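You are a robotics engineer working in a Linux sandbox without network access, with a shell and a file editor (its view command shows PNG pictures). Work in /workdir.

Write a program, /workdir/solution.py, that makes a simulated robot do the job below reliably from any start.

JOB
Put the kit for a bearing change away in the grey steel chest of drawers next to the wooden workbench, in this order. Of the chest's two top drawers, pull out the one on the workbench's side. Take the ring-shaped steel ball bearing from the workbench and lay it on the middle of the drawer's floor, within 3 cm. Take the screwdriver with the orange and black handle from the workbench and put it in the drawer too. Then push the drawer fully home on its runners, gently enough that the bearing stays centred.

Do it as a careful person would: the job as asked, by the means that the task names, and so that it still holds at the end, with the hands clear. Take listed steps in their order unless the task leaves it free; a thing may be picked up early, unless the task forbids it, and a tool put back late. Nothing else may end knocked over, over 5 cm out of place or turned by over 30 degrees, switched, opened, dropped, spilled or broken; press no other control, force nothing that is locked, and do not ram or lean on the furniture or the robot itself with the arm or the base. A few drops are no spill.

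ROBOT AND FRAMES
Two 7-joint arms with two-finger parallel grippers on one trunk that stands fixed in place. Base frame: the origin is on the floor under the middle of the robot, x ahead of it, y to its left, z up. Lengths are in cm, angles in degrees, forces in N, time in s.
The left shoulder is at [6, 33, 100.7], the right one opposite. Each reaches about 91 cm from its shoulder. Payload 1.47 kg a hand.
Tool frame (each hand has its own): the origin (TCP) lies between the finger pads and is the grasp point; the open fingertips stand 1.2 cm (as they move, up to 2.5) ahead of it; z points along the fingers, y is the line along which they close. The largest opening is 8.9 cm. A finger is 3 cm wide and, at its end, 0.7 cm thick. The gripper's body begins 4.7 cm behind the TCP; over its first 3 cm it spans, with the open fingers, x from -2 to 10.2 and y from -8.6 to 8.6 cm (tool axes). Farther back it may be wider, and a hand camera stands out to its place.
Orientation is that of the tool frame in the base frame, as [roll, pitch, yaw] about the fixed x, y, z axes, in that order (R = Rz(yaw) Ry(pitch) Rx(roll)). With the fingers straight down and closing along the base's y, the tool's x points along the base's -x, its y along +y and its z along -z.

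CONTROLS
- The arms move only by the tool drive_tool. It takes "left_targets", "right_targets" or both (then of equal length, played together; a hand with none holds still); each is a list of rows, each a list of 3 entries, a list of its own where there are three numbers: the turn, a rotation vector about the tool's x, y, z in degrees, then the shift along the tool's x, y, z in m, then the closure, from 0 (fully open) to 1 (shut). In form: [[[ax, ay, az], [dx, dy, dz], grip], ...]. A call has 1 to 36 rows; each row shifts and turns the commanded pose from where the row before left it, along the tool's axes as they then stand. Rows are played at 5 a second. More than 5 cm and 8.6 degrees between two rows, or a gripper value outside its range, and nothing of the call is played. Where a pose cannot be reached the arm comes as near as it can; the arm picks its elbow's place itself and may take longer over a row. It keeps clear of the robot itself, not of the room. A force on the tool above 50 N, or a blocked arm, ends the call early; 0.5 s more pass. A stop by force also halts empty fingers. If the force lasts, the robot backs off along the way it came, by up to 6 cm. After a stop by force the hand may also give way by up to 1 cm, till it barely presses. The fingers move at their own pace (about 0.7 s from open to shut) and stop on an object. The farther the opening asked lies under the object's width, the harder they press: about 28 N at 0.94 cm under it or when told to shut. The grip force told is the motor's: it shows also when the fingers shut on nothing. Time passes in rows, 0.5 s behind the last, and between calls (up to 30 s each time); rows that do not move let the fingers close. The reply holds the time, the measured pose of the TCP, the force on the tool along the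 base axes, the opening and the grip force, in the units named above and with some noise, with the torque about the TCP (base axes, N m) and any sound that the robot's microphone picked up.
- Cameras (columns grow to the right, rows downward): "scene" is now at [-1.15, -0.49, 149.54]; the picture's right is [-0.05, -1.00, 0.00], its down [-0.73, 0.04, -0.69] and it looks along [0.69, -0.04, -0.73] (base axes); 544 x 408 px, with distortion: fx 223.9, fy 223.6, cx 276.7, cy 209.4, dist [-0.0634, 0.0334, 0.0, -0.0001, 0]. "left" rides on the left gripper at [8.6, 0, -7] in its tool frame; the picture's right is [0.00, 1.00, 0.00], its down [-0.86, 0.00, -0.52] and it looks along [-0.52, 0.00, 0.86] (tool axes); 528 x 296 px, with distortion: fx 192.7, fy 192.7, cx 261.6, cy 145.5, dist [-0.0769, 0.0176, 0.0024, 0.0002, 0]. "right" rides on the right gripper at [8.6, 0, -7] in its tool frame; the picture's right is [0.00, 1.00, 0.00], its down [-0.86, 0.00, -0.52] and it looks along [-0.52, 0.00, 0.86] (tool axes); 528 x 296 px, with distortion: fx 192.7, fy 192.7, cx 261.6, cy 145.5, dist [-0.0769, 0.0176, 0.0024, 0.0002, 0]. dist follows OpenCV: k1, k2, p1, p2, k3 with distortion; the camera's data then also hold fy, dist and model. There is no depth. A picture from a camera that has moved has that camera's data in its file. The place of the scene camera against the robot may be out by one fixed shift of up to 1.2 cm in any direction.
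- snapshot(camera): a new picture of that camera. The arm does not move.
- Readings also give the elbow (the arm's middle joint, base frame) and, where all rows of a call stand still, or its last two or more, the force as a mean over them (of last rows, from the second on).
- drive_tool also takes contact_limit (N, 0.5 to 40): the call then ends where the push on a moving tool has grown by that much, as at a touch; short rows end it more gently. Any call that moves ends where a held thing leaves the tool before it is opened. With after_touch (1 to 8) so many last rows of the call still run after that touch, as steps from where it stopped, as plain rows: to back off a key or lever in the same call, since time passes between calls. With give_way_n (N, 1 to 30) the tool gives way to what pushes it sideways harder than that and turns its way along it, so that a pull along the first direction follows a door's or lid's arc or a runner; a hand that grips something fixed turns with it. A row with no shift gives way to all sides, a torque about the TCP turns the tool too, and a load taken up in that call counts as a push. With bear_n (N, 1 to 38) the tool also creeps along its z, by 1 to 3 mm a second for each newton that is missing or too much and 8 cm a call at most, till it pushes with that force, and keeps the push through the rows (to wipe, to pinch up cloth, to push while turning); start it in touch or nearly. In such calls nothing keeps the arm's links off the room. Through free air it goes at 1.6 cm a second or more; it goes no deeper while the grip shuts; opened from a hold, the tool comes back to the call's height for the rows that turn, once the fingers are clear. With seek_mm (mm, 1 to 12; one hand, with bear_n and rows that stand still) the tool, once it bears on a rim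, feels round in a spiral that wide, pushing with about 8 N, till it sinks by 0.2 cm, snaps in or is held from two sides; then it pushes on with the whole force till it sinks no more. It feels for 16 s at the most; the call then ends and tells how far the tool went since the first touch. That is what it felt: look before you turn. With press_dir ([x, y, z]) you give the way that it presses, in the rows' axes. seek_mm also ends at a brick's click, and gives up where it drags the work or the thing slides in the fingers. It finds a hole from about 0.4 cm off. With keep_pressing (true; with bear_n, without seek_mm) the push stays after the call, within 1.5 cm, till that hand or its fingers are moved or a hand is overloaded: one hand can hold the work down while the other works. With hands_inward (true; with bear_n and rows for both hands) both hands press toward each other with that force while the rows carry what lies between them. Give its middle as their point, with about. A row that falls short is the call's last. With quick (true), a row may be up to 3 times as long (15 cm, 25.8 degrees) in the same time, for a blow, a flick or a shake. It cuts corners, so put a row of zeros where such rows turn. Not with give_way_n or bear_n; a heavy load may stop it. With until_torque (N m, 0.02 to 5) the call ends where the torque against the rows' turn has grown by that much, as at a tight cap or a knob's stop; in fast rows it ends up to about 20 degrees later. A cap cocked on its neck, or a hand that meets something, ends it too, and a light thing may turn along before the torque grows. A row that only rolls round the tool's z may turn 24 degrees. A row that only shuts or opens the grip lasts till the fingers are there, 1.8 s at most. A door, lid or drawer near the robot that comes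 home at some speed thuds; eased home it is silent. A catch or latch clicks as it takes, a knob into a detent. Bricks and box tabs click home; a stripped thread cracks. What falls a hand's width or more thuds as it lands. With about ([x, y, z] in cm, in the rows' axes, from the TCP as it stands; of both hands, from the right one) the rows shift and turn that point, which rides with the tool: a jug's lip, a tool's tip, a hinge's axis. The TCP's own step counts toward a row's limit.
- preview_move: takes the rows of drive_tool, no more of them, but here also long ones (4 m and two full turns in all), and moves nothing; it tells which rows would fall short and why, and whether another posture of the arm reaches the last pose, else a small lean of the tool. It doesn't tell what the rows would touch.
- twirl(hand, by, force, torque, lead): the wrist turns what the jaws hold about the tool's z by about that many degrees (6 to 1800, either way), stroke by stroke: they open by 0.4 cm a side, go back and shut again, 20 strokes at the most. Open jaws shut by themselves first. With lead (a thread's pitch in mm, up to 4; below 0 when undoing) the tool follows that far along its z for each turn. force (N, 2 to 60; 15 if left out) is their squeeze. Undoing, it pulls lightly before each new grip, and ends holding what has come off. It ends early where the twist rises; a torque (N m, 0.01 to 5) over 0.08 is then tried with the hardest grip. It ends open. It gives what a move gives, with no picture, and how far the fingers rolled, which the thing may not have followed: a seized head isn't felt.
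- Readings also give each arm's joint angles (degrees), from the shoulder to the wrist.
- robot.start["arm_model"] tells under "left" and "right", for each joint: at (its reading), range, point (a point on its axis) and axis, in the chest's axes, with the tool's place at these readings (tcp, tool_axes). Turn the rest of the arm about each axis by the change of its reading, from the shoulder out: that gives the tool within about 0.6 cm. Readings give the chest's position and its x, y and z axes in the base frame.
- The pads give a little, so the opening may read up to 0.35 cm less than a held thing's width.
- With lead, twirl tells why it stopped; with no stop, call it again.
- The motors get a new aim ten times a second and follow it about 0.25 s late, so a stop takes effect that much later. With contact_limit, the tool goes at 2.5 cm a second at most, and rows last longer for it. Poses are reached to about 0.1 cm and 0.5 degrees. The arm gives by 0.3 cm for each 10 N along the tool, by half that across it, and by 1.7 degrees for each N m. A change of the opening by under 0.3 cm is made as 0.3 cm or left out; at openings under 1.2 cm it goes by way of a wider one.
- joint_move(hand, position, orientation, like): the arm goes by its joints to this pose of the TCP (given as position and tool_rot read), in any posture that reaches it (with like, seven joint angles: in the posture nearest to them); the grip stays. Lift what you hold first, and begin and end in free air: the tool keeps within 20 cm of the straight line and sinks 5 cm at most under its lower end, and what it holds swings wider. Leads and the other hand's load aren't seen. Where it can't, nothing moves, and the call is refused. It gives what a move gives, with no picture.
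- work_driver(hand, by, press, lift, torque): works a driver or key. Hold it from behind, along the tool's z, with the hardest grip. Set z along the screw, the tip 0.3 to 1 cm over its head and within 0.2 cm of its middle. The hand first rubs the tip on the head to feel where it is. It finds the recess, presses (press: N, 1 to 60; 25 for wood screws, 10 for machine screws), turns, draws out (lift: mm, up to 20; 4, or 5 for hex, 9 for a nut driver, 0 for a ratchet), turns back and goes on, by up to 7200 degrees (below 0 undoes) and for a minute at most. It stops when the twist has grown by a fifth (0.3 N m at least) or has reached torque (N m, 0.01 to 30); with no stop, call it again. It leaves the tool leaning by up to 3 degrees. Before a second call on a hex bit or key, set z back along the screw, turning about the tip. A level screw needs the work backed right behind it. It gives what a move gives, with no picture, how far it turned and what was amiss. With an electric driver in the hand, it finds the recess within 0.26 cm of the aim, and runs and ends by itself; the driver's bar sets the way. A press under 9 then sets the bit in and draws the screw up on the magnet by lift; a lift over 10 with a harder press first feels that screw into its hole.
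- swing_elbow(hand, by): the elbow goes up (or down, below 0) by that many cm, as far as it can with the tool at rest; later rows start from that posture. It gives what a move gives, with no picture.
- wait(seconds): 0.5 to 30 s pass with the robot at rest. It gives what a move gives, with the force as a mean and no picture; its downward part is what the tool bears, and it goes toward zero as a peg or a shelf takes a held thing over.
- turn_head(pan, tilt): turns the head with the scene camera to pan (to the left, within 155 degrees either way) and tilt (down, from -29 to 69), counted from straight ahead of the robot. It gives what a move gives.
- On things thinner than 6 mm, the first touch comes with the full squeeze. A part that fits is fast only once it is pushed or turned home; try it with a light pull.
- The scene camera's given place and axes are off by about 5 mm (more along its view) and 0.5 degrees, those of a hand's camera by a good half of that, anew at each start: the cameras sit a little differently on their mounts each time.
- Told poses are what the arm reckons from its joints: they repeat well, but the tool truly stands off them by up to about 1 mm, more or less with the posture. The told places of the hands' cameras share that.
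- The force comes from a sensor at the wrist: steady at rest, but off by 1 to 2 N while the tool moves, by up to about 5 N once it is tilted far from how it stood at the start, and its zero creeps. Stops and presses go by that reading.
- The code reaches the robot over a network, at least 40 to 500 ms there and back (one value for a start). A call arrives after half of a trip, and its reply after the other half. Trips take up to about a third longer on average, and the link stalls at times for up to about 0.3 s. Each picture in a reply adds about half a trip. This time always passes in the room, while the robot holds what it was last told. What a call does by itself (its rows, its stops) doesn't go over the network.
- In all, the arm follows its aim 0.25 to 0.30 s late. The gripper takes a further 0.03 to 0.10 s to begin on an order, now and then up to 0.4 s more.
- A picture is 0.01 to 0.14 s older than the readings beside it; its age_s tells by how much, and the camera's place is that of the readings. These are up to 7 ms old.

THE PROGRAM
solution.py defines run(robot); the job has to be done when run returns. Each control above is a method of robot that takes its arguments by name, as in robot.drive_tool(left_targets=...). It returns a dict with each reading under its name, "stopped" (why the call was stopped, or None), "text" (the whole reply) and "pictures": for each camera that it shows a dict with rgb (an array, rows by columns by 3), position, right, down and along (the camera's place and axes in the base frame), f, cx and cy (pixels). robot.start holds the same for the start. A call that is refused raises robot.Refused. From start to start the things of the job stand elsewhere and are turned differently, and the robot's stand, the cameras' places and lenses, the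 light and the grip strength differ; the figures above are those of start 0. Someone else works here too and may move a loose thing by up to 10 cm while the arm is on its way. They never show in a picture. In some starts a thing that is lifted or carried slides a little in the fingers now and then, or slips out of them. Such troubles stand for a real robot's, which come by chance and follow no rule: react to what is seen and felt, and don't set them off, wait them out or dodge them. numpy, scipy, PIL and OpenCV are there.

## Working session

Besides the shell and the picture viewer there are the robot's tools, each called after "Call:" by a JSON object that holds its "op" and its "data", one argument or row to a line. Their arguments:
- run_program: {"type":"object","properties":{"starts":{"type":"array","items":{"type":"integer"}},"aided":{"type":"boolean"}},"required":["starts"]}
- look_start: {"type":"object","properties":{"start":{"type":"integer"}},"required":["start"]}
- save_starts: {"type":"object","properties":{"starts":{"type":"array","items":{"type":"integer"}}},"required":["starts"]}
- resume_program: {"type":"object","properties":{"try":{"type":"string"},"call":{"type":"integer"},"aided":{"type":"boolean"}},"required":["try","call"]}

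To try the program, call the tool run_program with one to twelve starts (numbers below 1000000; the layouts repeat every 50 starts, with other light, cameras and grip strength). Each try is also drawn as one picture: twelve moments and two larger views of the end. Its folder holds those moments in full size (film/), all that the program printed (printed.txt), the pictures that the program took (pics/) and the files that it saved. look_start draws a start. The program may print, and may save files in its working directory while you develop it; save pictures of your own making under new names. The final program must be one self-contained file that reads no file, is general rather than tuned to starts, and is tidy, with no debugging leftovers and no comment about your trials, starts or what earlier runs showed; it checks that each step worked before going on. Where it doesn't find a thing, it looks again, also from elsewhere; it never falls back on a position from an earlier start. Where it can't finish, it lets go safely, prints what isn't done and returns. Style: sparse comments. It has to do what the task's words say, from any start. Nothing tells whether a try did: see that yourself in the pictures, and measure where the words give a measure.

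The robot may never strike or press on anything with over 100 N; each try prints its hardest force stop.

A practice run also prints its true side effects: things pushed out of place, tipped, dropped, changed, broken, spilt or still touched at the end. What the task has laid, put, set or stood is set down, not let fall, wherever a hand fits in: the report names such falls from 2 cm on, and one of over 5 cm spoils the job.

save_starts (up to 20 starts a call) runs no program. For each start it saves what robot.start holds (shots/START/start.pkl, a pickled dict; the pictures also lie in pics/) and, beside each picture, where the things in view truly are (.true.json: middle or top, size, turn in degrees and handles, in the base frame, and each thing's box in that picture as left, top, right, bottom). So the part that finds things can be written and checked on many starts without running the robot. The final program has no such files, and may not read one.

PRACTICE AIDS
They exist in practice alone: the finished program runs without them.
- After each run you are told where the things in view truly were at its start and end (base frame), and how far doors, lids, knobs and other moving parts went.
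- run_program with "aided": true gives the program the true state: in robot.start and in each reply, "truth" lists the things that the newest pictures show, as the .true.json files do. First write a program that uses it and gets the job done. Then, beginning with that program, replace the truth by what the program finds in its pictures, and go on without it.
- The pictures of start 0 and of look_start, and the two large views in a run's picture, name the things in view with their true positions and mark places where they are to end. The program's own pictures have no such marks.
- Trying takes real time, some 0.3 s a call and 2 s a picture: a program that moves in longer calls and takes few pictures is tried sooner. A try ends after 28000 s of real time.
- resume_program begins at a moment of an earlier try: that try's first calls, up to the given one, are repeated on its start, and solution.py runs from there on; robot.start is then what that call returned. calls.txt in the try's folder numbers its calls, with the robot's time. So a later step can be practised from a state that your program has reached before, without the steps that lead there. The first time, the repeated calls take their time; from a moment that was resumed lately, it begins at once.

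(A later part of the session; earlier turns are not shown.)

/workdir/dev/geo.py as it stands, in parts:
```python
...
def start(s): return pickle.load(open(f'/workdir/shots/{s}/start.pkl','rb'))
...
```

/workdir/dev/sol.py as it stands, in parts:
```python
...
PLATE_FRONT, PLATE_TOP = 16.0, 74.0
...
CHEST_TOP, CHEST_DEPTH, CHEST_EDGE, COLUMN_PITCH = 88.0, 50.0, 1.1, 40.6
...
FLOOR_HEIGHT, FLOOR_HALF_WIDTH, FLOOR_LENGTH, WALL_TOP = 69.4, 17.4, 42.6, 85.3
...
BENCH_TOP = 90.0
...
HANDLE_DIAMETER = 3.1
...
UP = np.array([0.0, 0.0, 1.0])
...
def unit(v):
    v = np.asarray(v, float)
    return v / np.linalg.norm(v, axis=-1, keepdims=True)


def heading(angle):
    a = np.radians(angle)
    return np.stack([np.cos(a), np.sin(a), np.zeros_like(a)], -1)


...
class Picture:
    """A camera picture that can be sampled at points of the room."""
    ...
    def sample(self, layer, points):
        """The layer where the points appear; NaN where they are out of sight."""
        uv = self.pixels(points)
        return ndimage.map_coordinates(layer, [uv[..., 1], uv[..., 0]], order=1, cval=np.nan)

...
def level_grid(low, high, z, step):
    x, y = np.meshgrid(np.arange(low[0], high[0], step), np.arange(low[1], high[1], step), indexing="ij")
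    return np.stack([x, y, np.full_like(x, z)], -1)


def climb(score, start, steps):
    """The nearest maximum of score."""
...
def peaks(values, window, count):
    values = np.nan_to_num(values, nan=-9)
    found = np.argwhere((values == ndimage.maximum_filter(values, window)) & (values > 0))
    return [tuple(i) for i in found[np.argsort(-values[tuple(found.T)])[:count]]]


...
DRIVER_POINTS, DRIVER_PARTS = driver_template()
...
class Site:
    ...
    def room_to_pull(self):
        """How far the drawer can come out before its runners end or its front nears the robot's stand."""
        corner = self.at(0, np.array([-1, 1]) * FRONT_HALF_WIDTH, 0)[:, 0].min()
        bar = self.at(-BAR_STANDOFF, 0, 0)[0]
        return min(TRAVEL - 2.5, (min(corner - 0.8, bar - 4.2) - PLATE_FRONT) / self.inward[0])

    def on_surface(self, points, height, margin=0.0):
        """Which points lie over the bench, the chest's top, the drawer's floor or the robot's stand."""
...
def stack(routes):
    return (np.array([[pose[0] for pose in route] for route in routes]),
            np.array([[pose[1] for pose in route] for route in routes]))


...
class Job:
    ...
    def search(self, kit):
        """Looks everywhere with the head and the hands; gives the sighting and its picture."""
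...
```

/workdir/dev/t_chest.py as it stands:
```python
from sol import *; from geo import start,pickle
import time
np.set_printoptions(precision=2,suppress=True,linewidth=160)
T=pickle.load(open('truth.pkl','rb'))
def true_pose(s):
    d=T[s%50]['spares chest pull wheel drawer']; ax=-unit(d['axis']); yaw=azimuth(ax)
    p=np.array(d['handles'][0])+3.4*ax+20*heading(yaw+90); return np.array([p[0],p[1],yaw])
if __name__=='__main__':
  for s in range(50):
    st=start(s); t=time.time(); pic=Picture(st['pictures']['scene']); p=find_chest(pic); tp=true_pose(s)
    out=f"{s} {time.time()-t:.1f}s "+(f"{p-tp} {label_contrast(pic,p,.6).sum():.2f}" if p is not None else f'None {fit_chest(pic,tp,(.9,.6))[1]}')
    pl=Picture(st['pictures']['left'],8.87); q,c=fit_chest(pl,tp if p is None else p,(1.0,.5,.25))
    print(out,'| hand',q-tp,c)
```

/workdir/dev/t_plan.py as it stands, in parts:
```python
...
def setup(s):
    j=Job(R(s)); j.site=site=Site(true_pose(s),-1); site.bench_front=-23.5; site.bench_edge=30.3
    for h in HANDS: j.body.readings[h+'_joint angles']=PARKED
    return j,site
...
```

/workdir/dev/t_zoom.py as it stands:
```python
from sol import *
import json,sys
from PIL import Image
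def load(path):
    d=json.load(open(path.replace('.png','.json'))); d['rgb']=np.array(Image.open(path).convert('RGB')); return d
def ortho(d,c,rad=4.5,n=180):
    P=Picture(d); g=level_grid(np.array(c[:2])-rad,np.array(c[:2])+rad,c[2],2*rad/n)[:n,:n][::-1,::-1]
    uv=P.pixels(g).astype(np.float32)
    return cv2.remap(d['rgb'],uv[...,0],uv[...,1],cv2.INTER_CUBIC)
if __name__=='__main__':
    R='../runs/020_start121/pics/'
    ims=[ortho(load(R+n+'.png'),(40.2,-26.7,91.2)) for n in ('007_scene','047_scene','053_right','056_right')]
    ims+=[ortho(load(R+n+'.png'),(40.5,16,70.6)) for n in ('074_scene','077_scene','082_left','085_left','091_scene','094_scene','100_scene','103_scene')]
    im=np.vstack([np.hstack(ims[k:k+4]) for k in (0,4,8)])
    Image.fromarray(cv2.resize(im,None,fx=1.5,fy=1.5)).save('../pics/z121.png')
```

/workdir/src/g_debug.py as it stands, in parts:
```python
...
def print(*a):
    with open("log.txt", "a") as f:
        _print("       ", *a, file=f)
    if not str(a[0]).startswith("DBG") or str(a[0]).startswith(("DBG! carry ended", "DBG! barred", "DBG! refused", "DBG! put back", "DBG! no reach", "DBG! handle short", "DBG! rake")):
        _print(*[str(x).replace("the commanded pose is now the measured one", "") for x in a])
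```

View /workdir/pics/zmiss3.png

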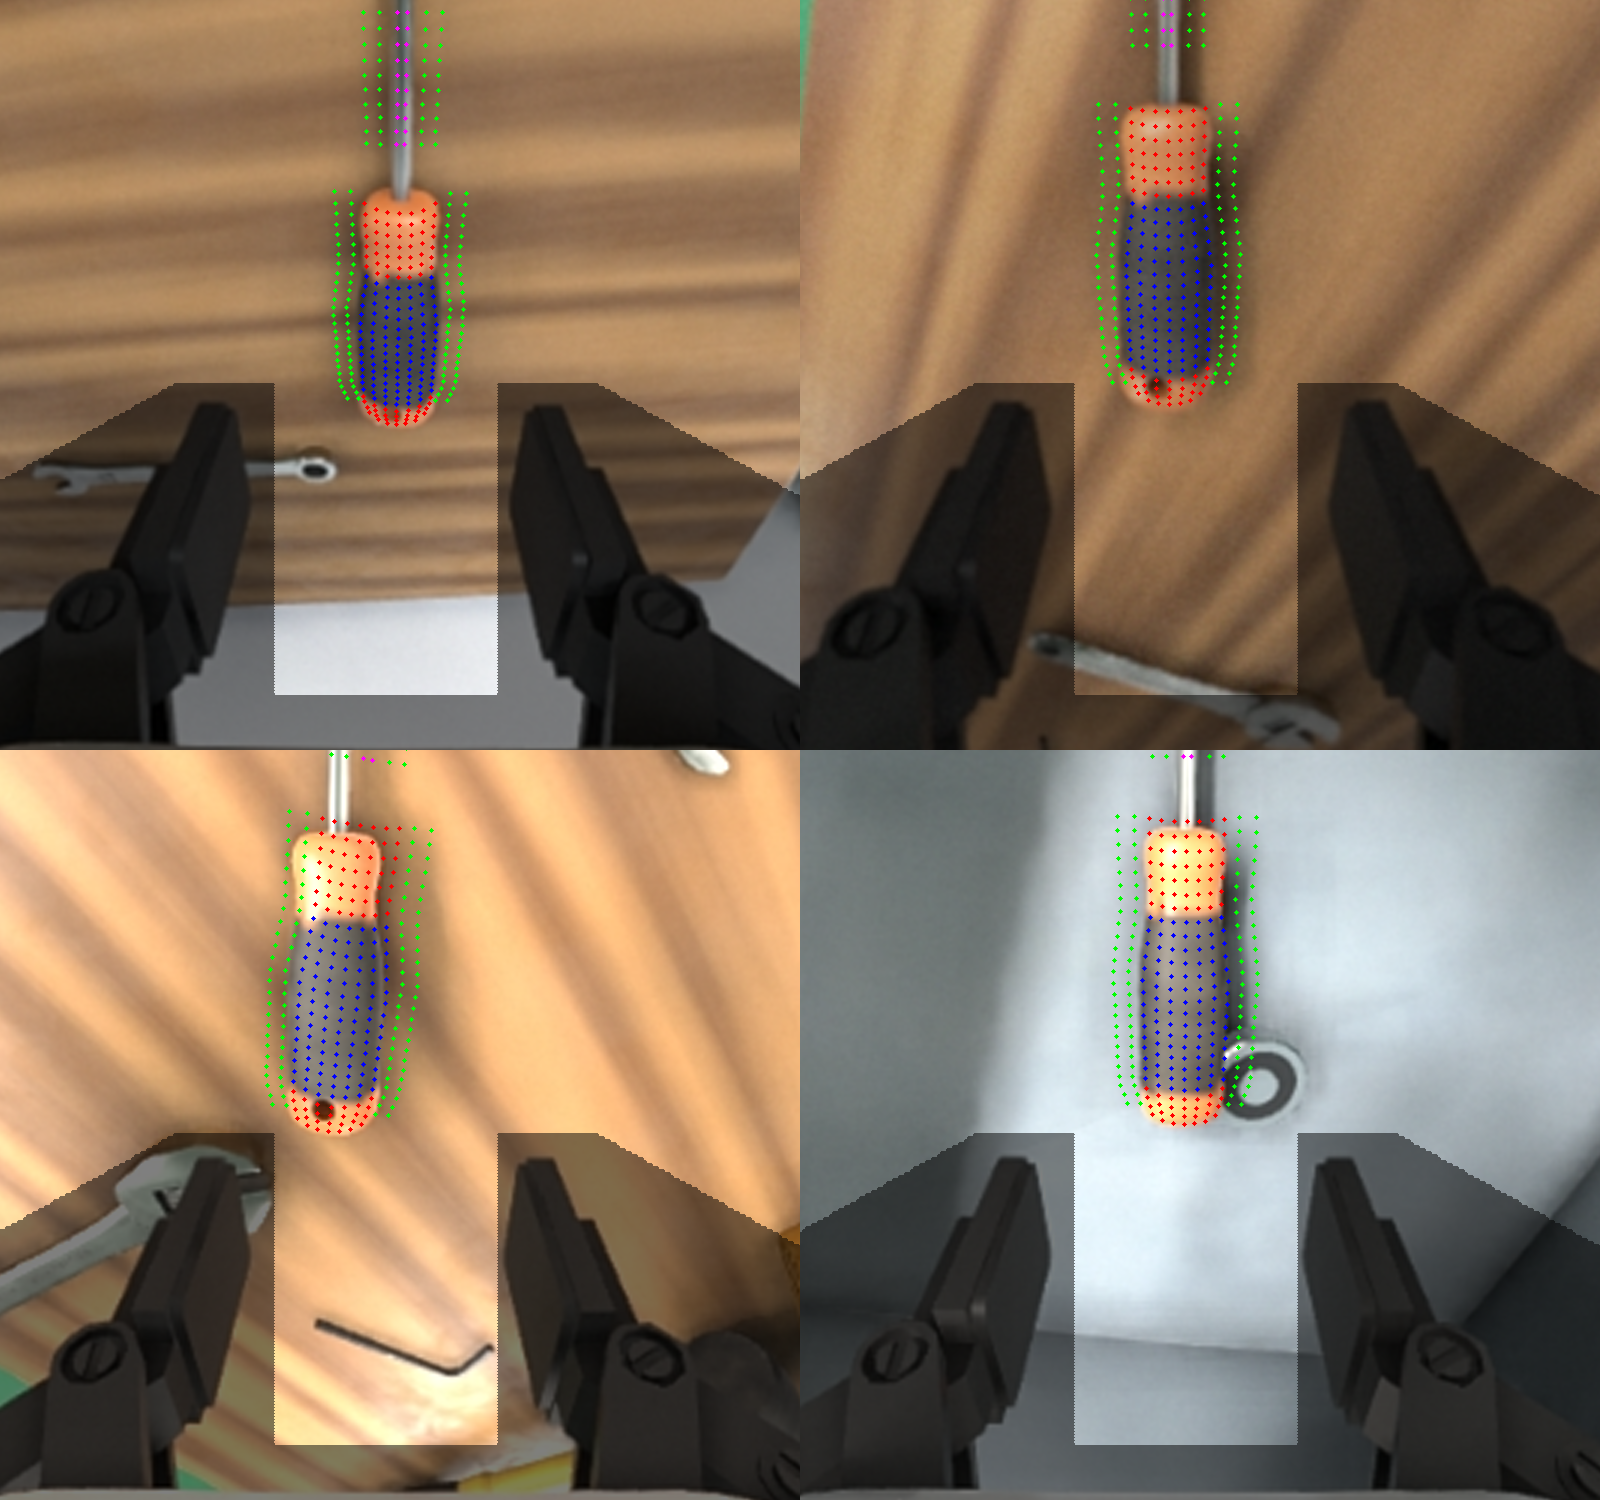

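```bash
cd /workdir && python3 - <<'E'
import json,glob
from collections import Counter
C=Counter()
for f in glob.glob('shots/*/pics/*scene.true.json'):
    T=json.load(open(f)); T=T if isinstance(T,list) else T.get('things',T)
    for t in T: C[t['name']]+=1
for k,v in C.most_common(): print(v,k)
E
ls shots | wc -l; cat dev/t_all.py
```

```text
50 spares chest pull wheel drawer
50 ball bearing
50 cross screwdriver
28 pull wheel
7 adjustable spanner
4 sample tote
1 spanner
50
from t_zoom import *
from t_plan import setup
import pickle,re
np.set_printoptions(precision=2,suppress=True)
V=pickle.load(open('views.pkl','rb')); sites={}; errs=[]
for o in V:
    s=int(re.search(r'start(\d+)',o['path'])[1])%50
    if s not in sites: sites[s]=setup(s)
    j,site=sites[s]; site.pulled=site.room_to_pull()
    P=Picture(load(o['path']),o['w'])
    if o['kind']:
        g=j.spot(BEARING,P,[o['place'][2]],o['place'])
        e=np.linalg.norm(g.place-o['place']) if g else 99; errs.append(e)
        if e>0.15: print('DIFF',o['path'],o['place'],g)
    elif 'start121' in o['path']:
        print(o['path'][8:],j.spot(BEARING,P,[BENCH_TOP,FLOOR_HEIGHT,CHEST_TOP,PLATE_TOP]))
print(len(errs),np.percentile(errs,[50,95,100]))
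```

```bash
cd /workdir/dev && export OMP_NUM_THREADS=1 OPENBLAS_NUM_THREADS=1 && nproc && sed -n 1,30p t_plan.py && cat > t_dstat.py <<'E'
from t_zoom import *
from t_plan import setup
import pickle,re
from multiprocessing import Pool
np.set_printoptions(precision=2,suppress=True,linewidth=200)
S=pickle.load(open('dset.pkl','rb'))
def stats(picture,poses,height):
    along = heading(poses[..., 2])
    middle = np.concatenate([poses[..., :2], np.full(poses.shape[:-1] + (1,), height + HANDLE_DIAMETER / 2)], -1)
    across = unit(np.cross(along, picture.eye - middle))
    points = middle[..., None, :] + DRIVER_POINTS @ np.stack([along, across, np.cross(across, along)], -2)
    L=[np.maximum(picture.sample(picture.redness, points), -0.1), picture.sample(picture.warmth, points), picture.sample(picture.light, points)]
    seen=np.isfinite(L[0]); counts = seen @ DRIVER_PARTS + 1e-6
    E,T,M=[],[],[]
    for v in L:
        v=np.nan_to_num(v); mean = v.sum(-1, keepdims=True) / counts.sum(-1, keepdims=True)
        M.append(v@DRIVER_PARTS/counts); E.append(np.sum(counts*(M[-1]-mean)**2,-1)); T.append(np.sum(seen*(v-mean)**2,-1))
    return np.array(E),np.array(T),np.array(M),counts/DRIVER_PARTS.sum(0),seen.mean(-1)
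W=np.array([0.7,0.4,0.25])**2
def sc(P,v,h):
    E,T,M,c,s=stats(P,v,h); return (W@E)/(W@T+1e-6)*(0.7+0.3*s)
def one(o):
    P=Picture(load(o['path']),o['w']); h=o['place'][2]
    best_=max((climb(lambda v: sc(P,v,h),[*(o['place']+d*heading(o['yaw']))[:2],o['yaw']],[.4,.4,3]) for d in (0,-1.5,1.5)),key=lambda f:f[1])
    return best_,stats(P,best_[0],h)
if __name__=='__main__':
    R=Pool(4).map(one,S)
    pickle.dump(R,open('dstat.pkl','wb'))
    for kind in ('survey','search','look','miss','placed','check'):
      for h in (90,69.4):
        X=[(o,r) for o,r in zip(S,R) if o['kind']==kind and o['place'][2]==h]
        if not X: continue
        s=np.array([r[0][1] for o,r in X]); M=np.array([r[1][2] for o,r in X])
        f=lambda a: np.percentile(a,[0,5,50,100])
        print(kind,h,len(X),'score',f(s),'move',f([np.linalg.norm(r[0][0][:2]-o['place'][:2]) for o,r in X]))
        for k,n in enumerate(('red','warm','light')):
            print('    ',n,'o-gnd',f(M[:,k,1]-M[:,k,0]),'o-grip',f(M[:,k,1]-M[:,k,2]),'o-shaft',f(M[:,k,1]-M[:,k,3]),'gnd-grip',f(M[:,k,0]-M[:,k,2]),'grip',f(M[:,k,2]))
E
time python3 t_dstat.py
```

```text
1
from sol import *; from geo import start,pickle
from t_chest import true_pose,T
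import time,sys
np.set_printoptions(precision=0,suppress=True,linewidth=200)
class R:
    Refused=Exception
    def __init__(s,n): s.start=start(n)
def setup(s):
    j=Job(R(s)); j.site=site=Site(true_pose(s),-1); site.bench_front=-23.5; site.bench_edge=30.3
    for h in HANDS: j.body.readings[h+'_joint angles']=PARKED
    return j,site
def plan_all(s,db=(0,0),dw=(0,0),dy=0):
    j,site=setup(s); t=time.time(); goal=site.room_to_pull()
    while (p:=j.plan_slide(goal,[])) is None and goal>15: goal-=1
    out=f'{s:2d} pull {goal:.1f} '+(f'{p.hand[0]} {p.tag} {p.score:.1f}' if p else 'NONE'); site.pulled=goal
    p=j.plan_slide(0,[]); out+=' close '+(f'{p.hand[0]} {p.score:.1f}' if p else 'NONE')
    for kit,pl,yaw in((BEARING,np.add(T[s]['ball bearing']['centre'][:2],db),0),(SCREWDRIVER,np.add(T[s]['cross screwdriver']['handles'][0][:2],dw),T[s]['cross screwdriver']['yaw']+dy)):
        sg=Sighting(np.array([*pl,90.]),yaw,1); taken=j.drawer_clutter(kit)
        tr=j.plan_transfer(kit,sg,None,drawer_targets(kit,site,taken),taken,[])
        if tr is None:
            cl=Clutter([],93); tr=j.plan_transfer(kit,sg,None,bench_targets(kit,site,cl),cl,[]); out+=' RELAY'
        if tr is None: out+=f' | NONE {pl}'
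        else:
            pick,style=tr.pick,tr.style; r=pick.route[-1][1]; carry=j.plan_carry(pick.last,tr.placings)
            out+=f' | {pick.hand[0]} {tuple(style)} roll {np.degrees(np.arcsin(-r[2,1])):.0f} pick {pick.score:.1f} carry {carry.score:.1f}'
            if kit is BEARING: out+=f' d {site.local(carry.descent[-1][0])[0]+goal:.1f}'
            if kit is SCREWDRIVER: out+=f' at {site.local(carry.descent[-1][0])[:2]+[goal,0]} {wrap(azimuth(carry.descent[-1][1][:,0])-style.flip-site.yaw):.0f}'
        j.stowed[BEARING]=Sighting(site.floor_middle(),0,1)
    print(out,f'{time.time()-t:.0f}s',flush=True)
if __name__=='__main__':
survey 90 40 score [0.61 0.63 0.72 0.81] move [0.01 0.01 0.02 0.11]
     red o-gnd [0.09 0.1  0.15 0.17] o-grip [0.21 0.21 0.28 0.34] o-shaft [0.18 0.22 0.28 0.34] gnd-grip [0.08 0.1  0.12 0.17] grip [0.02 0.06 0.11 0.2 ]
     warm o-gnd [0.08 0.11 0.2  0.25] o-grip [0.35 0.38 0.5  0.62] o-shaft [0.28 0.37 0.49 0.62] gnd-grip [0.2  0.23 0.28 0.37] grip [0.08 0.14 0.23 0.4 ]
     light o-gnd [0.16 0.18 0.22 0.31] o-grip [0.45 0.49 0.56 0.63] o-shaft [-0.32 -0.3  -0.07  0.16] gnd-grip [0.22 0.26 0.34 0.43] grip [4.06 4.15 4.23 4.52]
search 90 19 score [0.61 0.62 0.67 0.81] move [0.01 0.01 0.01 0.05]
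     red o-gnd [0.1  0.12 0.14 0.17] o-grip [0.21 0.22 0.24 0.31] o-shaft [0.21 0.23 0.27 0.31] gnd-grip [0.09 0.09 0.11 0.16] grip [0.07 0.07 0.12 0.18]
     warm o-gnd [0.11 0.14 0.19 0.27] o-grip [0.37 0.38 0.45 0.57] o-shaft [0.36 0.41 0.49 0.54] gnd-grip [0.21 0.22 0.26 0.36] grip [0.16 0.16 0.25 0.41]
     light o-gnd [0.19 0.19 0.24 0.27] o-grip [0.54 0.54 0.56 0.63] o-shaft [-0.17 -0.17 -0.04  0.04] gnd-grip [0.27 0.28 0.32 0.42] grip [4.11 4.11 4.25 4.34]
search 69.4 30 score [0.66 0.66 0.78 0.81] move [0.   0.   0.   0.04]
     red o-gnd [0.34 0.36 0.38 0.4 ] o-grip [0.24 0.25 0.29 0.31] o-shaft [0.35 0.36 0.37 0.44] gnd-grip [-0.14 -0.13 -0.09 -0.06] grip [-0.03 -0.02  0.04  0.13]
     warm o-gnd [0.61 0.62 0.67 0.7 ] o-grip [0.42 0.43 0.5  0.52] o-shaft [0.61 0.62 0.65 0.76] gnd-grip [-0.26 -0.24 -0.17 -0.15] grip [-0.    0.02  0.09  0.24]
     light o-gnd [-0.05  0.01  0.2   0.22] o-grip [0.38 0.42 0.55 0.77] o-shaft [-0.55 -0.4  -0.14  0.41] gnd-grip [0.23 0.28 0.35 0.7 ] grip [3.67 3.82 4.13 4.24]
look 90 96 score [0.65 0.67 0.76 0.88] move [0.   0.   0.01 0.14]
     red o-gnd [0.07 0.09 0.14 0.2 ] o-grip [0.26 0.28 0.32 0.37] o-shaft [0.3  0.32 0.37 0.42] gnd-grip [0.14 0.14 0.19 0.22] grip [-0.04 -0.    0.02  0.09]
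     warm o-gnd [0.1  0.14 0.2  0.33] o-grip [0.51 0.54 0.6  0.65] o-shaft [0.53 0.58 0.65 0.74] gnd-grip [0.27 0.29 0.39 0.46] grip [-0.04  0.01  0.09  0.21]
     light o-gnd [-0.03  0.04  0.24  0.45] o-grip [0.37 0.44 0.5  0.71] o-shaft [-0.49 -0.41 -0.15  4.96] gnd-grip [0.03 0.12 0.31 0.49] grip [4.04 4.24 4.51 4.75]
look 69.4 69 score [0.6  0.65 0.73 0.87] move [0.   0.   0.01 0.47]
     red o-gnd [0.28 0.34 0.42 0.47] o-grip [0.18 0.25 0.35 0.5 ] o-shaft [0.23 0.29 0.42 0.5 ] gnd-grip [-0.12 -0.1  -0.08  0.06] grip [-0.1  -0.06  0.01  0.05]
     warm o-gnd [0.66 0.69 0.76 0.85] o-grip [0.46 0.5  0.6  0.9 ] o-shaft [0.53 0.58 0.73 0.82] gnd-grip [-0.23 -0.19 -0.16  0.08] grip [-0.18 -0.06  0.06  0.14]
     light o-gnd [-0.2  -0.    0.18  0.38] o-grip [0.08 0.22 0.51 0.84] o-shaft [-0.96 -0.6  -0.09  5.27] gnd-grip [0.08 0.13 0.33 0.59] grip [3.61 3.71 4.3  4.81]
miss 90 7 score [0.53 0.56 0.69 0.88] move [0.67 0.67 1.67 2.34]
     red o-gnd [-0.   -0.    0.11  0.18] o-grip [0.19 0.19 0.32 0.39] o-shaft [0.25 0.25 0.35 0.42] gnd-grip [0.17 0.18 0.2  0.21] grip [0.01 0.02 0.04 0.07]
     warm o-gnd [0.03 0.04 0.16 0.26] o-grip [0.45 0.45 0.6  0.7 ] o-shaft [0.55 0.55 0.64 0.79] gnd-grip [0.35 0.36 0.43 0.45] grip [0.04 0.06 0.1  0.16]
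     light o-gnd [0.1  0.15 0.29 0.33] o-grip [0.32 0.35 0.51 0.59] o-shaft [-0.29 -0.29 -0.16  4.94] gnd-grip [0.15 0.15 0.2  0.31] grip [4.38 4.39 4.45 4.82]
miss 69.4 13 score [0.56 0.56 0.58 0.67] move [1.26 1.26 1.36 1.58]
     red o-gnd [0.21 0.22 0.27 0.35] o-grip [0.11 0.11 0.16 0.25] o-shaft [0.16 0.17 0.27 0.36] gnd-grip [-0.12 -0.12 -0.11 -0.1 ] grip [0.01 0.02 0.05 0.07]
     warm o-gnd [0.53 0.53 0.58 0.68] o-grip [0.34 0.34 0.37 0.47] o-shaft [0.45 0.45 0.55 0.67] gnd-grip [-0.22 -0.22 -0.21 -0.2 ] grip [0.06 0.07 0.13 0.16]
     light o-gnd [0.11 0.12 0.17 0.22] o-grip [0.34 0.34 0.4  0.48] o-shaft [-0.24 -0.23  0.32  0.4 ] gnd-grip [0.22 0.22 0.23 0.28] grip [4.44 4.44 4.77 4.84]
placed 69.4 47 score [0.62 0.66 0.72 0.86] move [0.   0.   0.01 0.07]
     red o-gnd [0.32 0.37 0.42 0.45] o-grip [0.21 0.27 0.35 0.38] o-shaft [0.31 0.37 0.43 0.49] gnd-grip [-0.12 -0.1  -0.08 -0.03] grip [-0.06 -0.05  0.    0.08]
     warm o-gnd [0.61 0.68 0.77 0.85] o-grip [0.42 0.51 0.62 0.67] o-shaft [0.58 0.65 0.74 0.81] gnd-grip [-0.2  -0.19 -0.16 -0.12] grip [-0.04 -0.03  0.06  0.19]
     light o-gnd [0.02 0.06 0.27 0.77] o-grip [0.29 0.33 0.67 0.86] o-shaft [-0.47 -0.33 -0.02  0.48] gnd-grip [-0.28 -0.04  0.37  0.58] grip [3.67 3.78 4.27 4.66]
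check 69.4 35 score [0.62 0.66 0.71 0.88] move [0.   0.   0.01 0.02]
     red o-gnd [0.36 0.36 0.38 0.43] o-grip [0.26 0.27 0.31 0.34] o-shaft [0.34 0.35 0.38 0.46] gnd-grip [-0.11 -0.11 -0.08 -0.04] grip [-0.05 -0.04  0.02  0.08]
     warm o-gnd [0.63 0.65 0.69 0.76] o-grip [0.45 0.46 0.52 0.59] o-shaft [0.59 0.6  0.69 0.77] gnd-grip [-0.22 -0.21 -0.17 -0.13] grip [-0.04 -0.03  0.08  0.18]
     light o-gnd [-0.04  0.01  0.13  0.54] o-grip [0.28 0.36 0.57 0.8 ] o-shaft [-0.45 -0.43 -0.28  0.88] gnd-grip [-0.05 -0.02  0.5   0.67] grip [3.74 3.78 4.14 4.62]
real	0m20.349s
user	0m38.246s
sys	0m1.385s
```

```bash
cd /workdir/dev && export OMP_NUM_THREADS=1 OPENBLAS_NUM_THREADS=1 && cat > t_dneg.py <<'E'
from t_dstat import *
import sol,time
def match(P,v,h):
    E,T,M,c,s=stats(P,v,h)
    return np.tensordot(W,E,1)/(np.tensordot(W,T,1)+1e-6)*(0.7+0.3*s)-8*np.maximum(0.4-c[...,:3].min(-1),0)-4*np.maximum(0.2-(M[1,...,1]-M[1,...,2]),0)
def finder(picture, grid, inside):
    height, step = grid[0, 0, 2], grid[1, 0, 0] - grid[0, 0, 0]
    top=grid+2.3*UP
    red, warm, light = (ndimage.gaussian_filter(np.nan_to_num(picture.sample(l, top)), 0.4/step) for l in (picture.redness,picture.warmth,picture.light))
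    colour=np.maximum(red+0.5*warm,0)
    size=int(5/step)
    orange = colour - ndimage.grey_opening(colour, size=size)
    dark = ndimage.gaussian_filter(ndimage.grey_closing(colour+0.5*light,size=size)-colour-0.5*light,1/step)
    yaws = np.arange(0, 360, 6.0); starts=[]
    for cue,count,offs in ((orange,10,(4.6,-3.8)),(dark,6,(-1.2,1.2))):
      for peak in peaks(cue * inside, int(3 / step), count):
        for s in offs:
            poses=np.column_stack([(grid[peak] - s * heading(yaws))[:, :2], yaws]); v=match(picture,poses,height)
            starts.append((v.max(),tuple(poses[v.argmax()])))
    return [climb(lambda v: match(picture, v, height), start, [0.4, 0.4, 3]) for _, start in sorted(starts, reverse=True)[:5]]
sites={}
def grids(o,P,h,near):
    s=int(re.search(r'start(\d+)',o['path'])[1])%50
    if s not in sites: sites[s]=setup(s)
    j,site=sites[s]; site.pulled=site.room_to_pull()
    grid=level_grid((0,-100),(110,100),h,0.3) if near is None else level_grid(near-16,near+16,h,0.2)
    inside=site.on_surface(grid,h,-1.5)&np.isfinite(P.sample(P.light,grid))
    inside &= np.min([np.linalg.norm(grid - arm.shoulder, axis=-1) for arm in j.body.arms.values()], 0) < 95
    return grid,inside
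if __name__=='__main__':
    N=[];t=time.time()
    for o in S[::3]:
        P=Picture(load(o['path']),o['w'])
        for h in (BENCH_TOP,FLOOR_HEIGHT,CHEST_TOP,PLATE_TOP):
            grid,inside=grids(o,P,h,None)
            # exclude the line of sight of the real one
            ray=o['place']+1.5*UP-P.eye; c=P.eye+ray*(h+1.5-P.eye[2])/ray[2]
            inside&=np.linalg.norm((grid-c)[...,:2],axis=-1)>12
            if not inside.any(): continue
            for pose,s in finder(P,grid,inside):
                if np.linalg.norm(pose[:2]-c[:2])>9: N.append((s,o['path'],h,pose,stats(P,pose,h)))
    pickle.dump(N,open('dneg.pkl','wb')); print(time.time()-t,len(N))
    for s,p,h,pose,(E,T,M,c,sn) in sorted(N,key=lambda n:-n[0])[:40]:
        print(f'{s:.2f}',p[8:],h,pose,'o-gnd',M[:,1]-M[:,0],'o-grip',M[:,1]-M[:,2],'o-shaft',M[:,1]-M[:,3],'gnd-grip',M[2,0]-M[2,2]>0,c)
E
time python3 t_dneg.py
```

```text
148.78330779075623 1558
0.77 020_start119/pics/107_right.png 90.0 [ 98.9  -32.85 168.18] o-gnd [-0.04 -0.08  0.07] o-grip [ 0.16  0.32 -0.29] o-shaft [-0.04 -0.09  0.1 ] gnd-grip False [0.67 0.64 0.56 1.  ]
0.72 017_start5/pics/117_right.png 90.0 [ 73.32  -8.55 242.11] o-gnd [-0.03 -0.07  0.04] o-grip [0.23 0.48 0.33] o-shaft [-0.05 -0.1   0.07] gnd-grip True [0.63 0.64 0.52 1.  ]
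0.70 023_start29/pics/511_left.png 69.4 [ 45.48  34.66 202.95] o-gnd [0.4  0.74 0.25] o-grip [0.41 0.76 0.01] o-shaft [0.41 0.74 0.69] gnd-grip False [0.91 0.65 0.95 1.  ]
0.69 023_start28/pics/112_right.png 90.0 [ 37.45 -63.41 207.66] o-gnd [0.19 0.49 5.36] o-grip [0.19 0.49 5.36] o-shaft [0.19 0.49 5.36] gnd-grip False [0.   0.01 0.   0.  ]
0.68 023_start28/pics/112_right.png 90.0 [ 77.51 -90.44 104.6 ] o-gnd [ 0.16  0.82 -0.03] o-grip [ 0.05  0.2  -0.08] o-shaft [ 0.12  0.73 -0.13] gnd-grip False [0.67 0.74 0.7  1.  ]
0.66 018_start36/pics/136_right.png 90.0 [ 40.18  -4.31 190.46] o-gnd [0.06 0.17 5.51] o-grip [0.06 0.17 5.51] o-shaft [0.06 0.17 5.51] gnd-grip False [0.   0.01 0.   0.  ]
0.66 017_start5/pics/117_right.png 90.0 [ 27.98 -30.25 327.82] o-gnd [-0.17 -0.37  0.05] o-grip [0.06 0.2  0.05] o-shaft [-0.23 -0.5   0.09] gnd-grip True [0.7  0.95 0.86 1.  ]
0.66 018_start36/pics/113_left.png 90.0 [ 36.13 -23.91  22.41] o-gnd [-0.06 -0.14  0.04] o-grip [0.21 0.56 0.15] o-shaft [-0.08 -0.17  0.1 ] gnd-grip True [0.73 0.74 0.83 1.  ]
0.65 018_start36/pics/136_right.png 90.0 [ 36.24 -24.26  22.31] o-gnd [-0.09 -0.19  0.04] o-grip [0.18 0.5  0.02] o-shaft [-0.12 -0.24  0.1 ] gnd-grip False [0.73 0.74 0.84 1.  ]
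0.64 018_start36/pics/113_left.png 90.0 [ 35.67 -24.08  24.38] o-gnd [-0.09 -0.21 -0.04] o-grip [0.18 0.5  0.08] o-shaft [-0.11 -0.25  0.01] gnd-grip True [0.72 0.71 0.79 1.  ]
0.64 019_start108/pics/108_left.png 90.0 [ 52.29  -8.24 252.8 ] o-gnd [-0.07 -0.14  0.03] o-grip [0.18 0.41 0.04] o-shaft [-0.09 -0.15  0.06] gnd-grip True [0.69 0.7  0.82 1.  ]
0.64 019_start108/pics/108_left.png 90.0 [ 51.53  -9.25 237.76] o-gnd [-0.06 -0.14 -0.04] o-grip [0.19 0.41 0.11] o-shaft [-0.09 -0.22 -0.13] gnd-grip True [0.73 0.77 0.91 1.  ]
0.64 017_start5/pics/117_right.png 90.0 [ 28.65 -29.82 331.55] o-gnd [-0.15 -0.33 -0.02] o-grip [0.06 0.2  0.01] o-shaft [-0.22 -0.47  0.04] gnd-grip True [0.76 1.   1.   1.  ]
0.64 021_start9/pics/008_scene.png 90.0 [ 45.95 -80.77  -7.36] o-gnd [-0.09 -0.2  -0.32] o-grip [0.05 0.26 0.19] o-shaft [-0.04 -0.46 -0.63] gnd-grip True [1. 1. 1. 1.]
0.64 018_start33/pics/209_right.png 74.0 [  1.41  -5.58 141.06] o-gnd [0.11 0.26 5.38] o-grip [0.11 0.26 5.38] o-shaft [0.11 0.26 5.38] gnd-grip False [0.   0.01 0.   0.  ]
0.64 018_start33/pics/209_right.png 90.0 [ 31.77 -16.49 139.45] o-gnd [0.11 0.26 5.38] o-grip [0.11 0.26 5.38] o-shaft [0.11 0.26 5.38] gnd-grip False [0.   0.01 0.   0.  ]
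0.63 017_start10/pics/090_scene.png 90.0 [ 46.06 -77.1   -6.9 ] o-gnd [-0.1  -0.24 -0.28] o-grip [0.04 0.24 0.18] o-shaft [-0.05 -0.5  -0.64] gnd-grip True [0.94 1.   1.   1.  ]
0.63 022_start21/pics/609_right.png 90.0 [ 34.88 -41.13  44.78] o-gnd [-0.01  0.02  0.09] o-grip [0.26 0.46 0.02] o-shaft [-0.03  0.01  0.14] gnd-grip False [0.66 0.64 0.4  1.  ]
0.63 017_start36/pics/008_scene.png 90.0 [ 46.19 -75.88 181.95] o-gnd [-0.11 -0.04 -0.1 ] o-grip [0.06 0.38 0.38] o-shaft [-0.13 -0.08 -0.25] gnd-grip True [1. 1. 1. 1.]
0.63 018_start36/pics/136_right.png 90.0 [ 36.66 -24.1   10.34] o-gnd [-0.06 -0.09  0.11] o-grip [0.19 0.53 0.07] o-shaft [-0.08 -0.11  0.18] gnd-grip False [0.7  0.71 0.9  1.  ]
0.62 019_start108/pics/108_left.png 90.0 [ 52.07  -8.06 235.64] o-gnd [-0.12 -0.27 -0.14] o-grip [ 0.13  0.32 -0.06] o-shaft [-0.15 -0.35 -0.21] gnd-grip True [0.65 0.7  0.82 1.  ]
0.62 017_start36/pics/131_scene.png 90.0 [ 46.22 -75.91 184.63] o-gnd [-0.11 -0.02 -0.07] o-grip [0.07 0.4  0.4 ] o-shaft [-0.12 -0.06 -0.23] gnd-grip True [0.99 1.   1.   1.  ]
0.62 017_start36/pics/153_scene.png 90.0 [ 46.32 -75.92 181.75] o-gnd [-0.12 -0.05 -0.08] o-grip [0.06 0.37 0.39] o-shaft [-0.14 -0.09 -0.23] gnd-grip True [1. 1. 1. 1.]
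0.62 018_start36/pics/090_left.png 90.0 [ 35.28 -24.16  28.11] o-gnd [-0.14 -0.33 -0.09] o-grip [0.13 0.39 0.01] o-shaft [-0.17 -0.38 -0.05] gnd-grip True [0.7  0.77 0.8  1.  ]
0.62 018_start36/pics/090_left.png 90.0 [ 36.47 -23.6   28.58] o-gnd [-0.05 -0.12  0.03] o-grip [0.21 0.57 0.15] o-shaft [-0.08 -0.17  0.08] gnd-grip True [0.78 0.79 0.9  1.  ]
0.62 017_start40/pics/093_right.png 88.0 [ 48.82  39.11 313.31] o-gnd [-0.    0.04 -0.07] o-grip [0.   0.21 0.38] o-shaft [-0.   -0.   -0.24] gnd-grip True [0.88 0.64 0.88 1.  ]
0.61 018_start26/pics/101_scene.png 90.0 [ 45.9  -79.93 182.95] o-gnd [-0.11 -0.02 -0.07] o-grip [0.06 0.39 0.44] o-shaft [-0.11 -0.06 -0.25] gnd-grip True [0.98 1.   1.   1.  ]
0.61 020_start114/pics/007_scene.png 90.0 [43.12 -8.41  7.82] o-gnd [ 0.03  0.06 -0.05] o-grip [0.23 0.48 0.01] o-shaft [ 0.02  0.02 -0.06] gnd-grip True [1. 1. 1. 1.]
0.61 018_start36/pics/090_left.png 90.0 [ 34.52 -24.49  10.77] o-gnd [-0.14 -0.35 -0.02] o-grip [0.13 0.35 0.07] o-shaft [-0.16 -0.41  0.02] gnd-grip True [0.63 0.64 0.76 1.  ]
0.61 021_start9/pics/008_scene.png 90.0 [ 50.73 -17.55 337.24] o-gnd [ 0.03  0.03 -0.12] o-grip [ 0.19  0.39 -0.09] o-shaft [-0.   -0.04 -0.14] gnd-grip True [1. 1. 1. 1.]
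0.60 021_start9/pics/008_scene.png 90.0 [ 47.   -80.82 163.87] o-gnd [-0.11 -0.17 -0.37] o-grip [0.05 0.22 0.11] o-shaft [-0.14 -0.25 -0.54] gnd-grip True [0.99 1.   1.   1.  ]
0.60 020_start114/pics/007_scene.png 90.0 [ 46.89 -81.87 164.26] o-gnd [-0.1  -0.13 -0.36] o-grip [0.06 0.25 0.09] o-shaft [-0.14 -0.22 -0.52] gnd-grip True [1. 1. 1. 1.]
0.60 020_start114/pics/007_scene.png 90.0 [ 46.89 -81.87 164.26] o-gnd [-0.1  -0.13 -0.36] o-grip [0.06 0.25 0.09] o-shaft [-0.14 -0.22 -0.52] gnd-grip True [1. 1. 1. 1.]
0.60 020_start120/pics/006_scene.png 90.0 [ 61.57 -58.46   7.56] o-gnd [-0.07 -0.14  0.16] o-grip [ 0.13  0.28 -0.06] o-shaft [-0.09 -0.19  0.06] gnd-grip False [1. 1. 1. 1.]
0.60 020_start123/pics/007_scene.png 90.0 [ 52.93 -11.17  19.59] o-gnd [ 0.02  0.03 -0.02] o-grip [ 0.17  0.36 -0.07] o-shaft [-0.01 -0.01  0.  ] gnd-grip False [1. 1. 1. 1.]
0.60 017_start5/pics/117_right.png 90.0 [ 28.2  -28.19 352.76] o-gnd [-0.11 -0.24 -0.12] o-grip [ 0.05  0.2  -0.05] o-shaft [-0.16 -0.36 -0.17] gnd-grip True [0.7  0.96 1.   1.  ]
0.59 020_start124/pics/086_right.png 74.0 [ 17.91 -17.81 266.44] o-gnd [-0.    0.02  0.02] o-grip [ 0.09  0.18 -0.1 ] o-shaft [-0.02 -0.06  0.05] gnd-grip False [0.9  0.64 0.97 1.  ]
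0.59 020_start119/pics/088_scene.png 90.0 [ 64.45 -55.11   6.72] o-gnd [-0.07 -0.15  0.14] o-grip [ 0.13  0.26 -0.08] o-shaft [-0.09 -0.19  0.06] gnd-grip False [1. 1. 1. 1.]
0.59 020_start119/pics/008_scene.png 90.0 [ 64.54 -55.11   8.38] o-gnd [-0.06 -0.14  0.13] o-grip [ 0.13  0.27 -0.09] o-shaft [-0.08 -0.18  0.06] gnd-grip False [1. 1. 1. 1.]
0.59 019_start113/pics/093_right.png 69.4 [ 60.48  35.51 249.7 ] o-gnd [-0.18 -0.36 -0.3 ] o-grip [0.1  0.2  0.17] o-shaft [-0.25 -0.52 -0.45] gnd-grip True [0.7 1.  1.  1. ]
real	2m29.252s
user	2m20.978s
sys	0m7.746s
```

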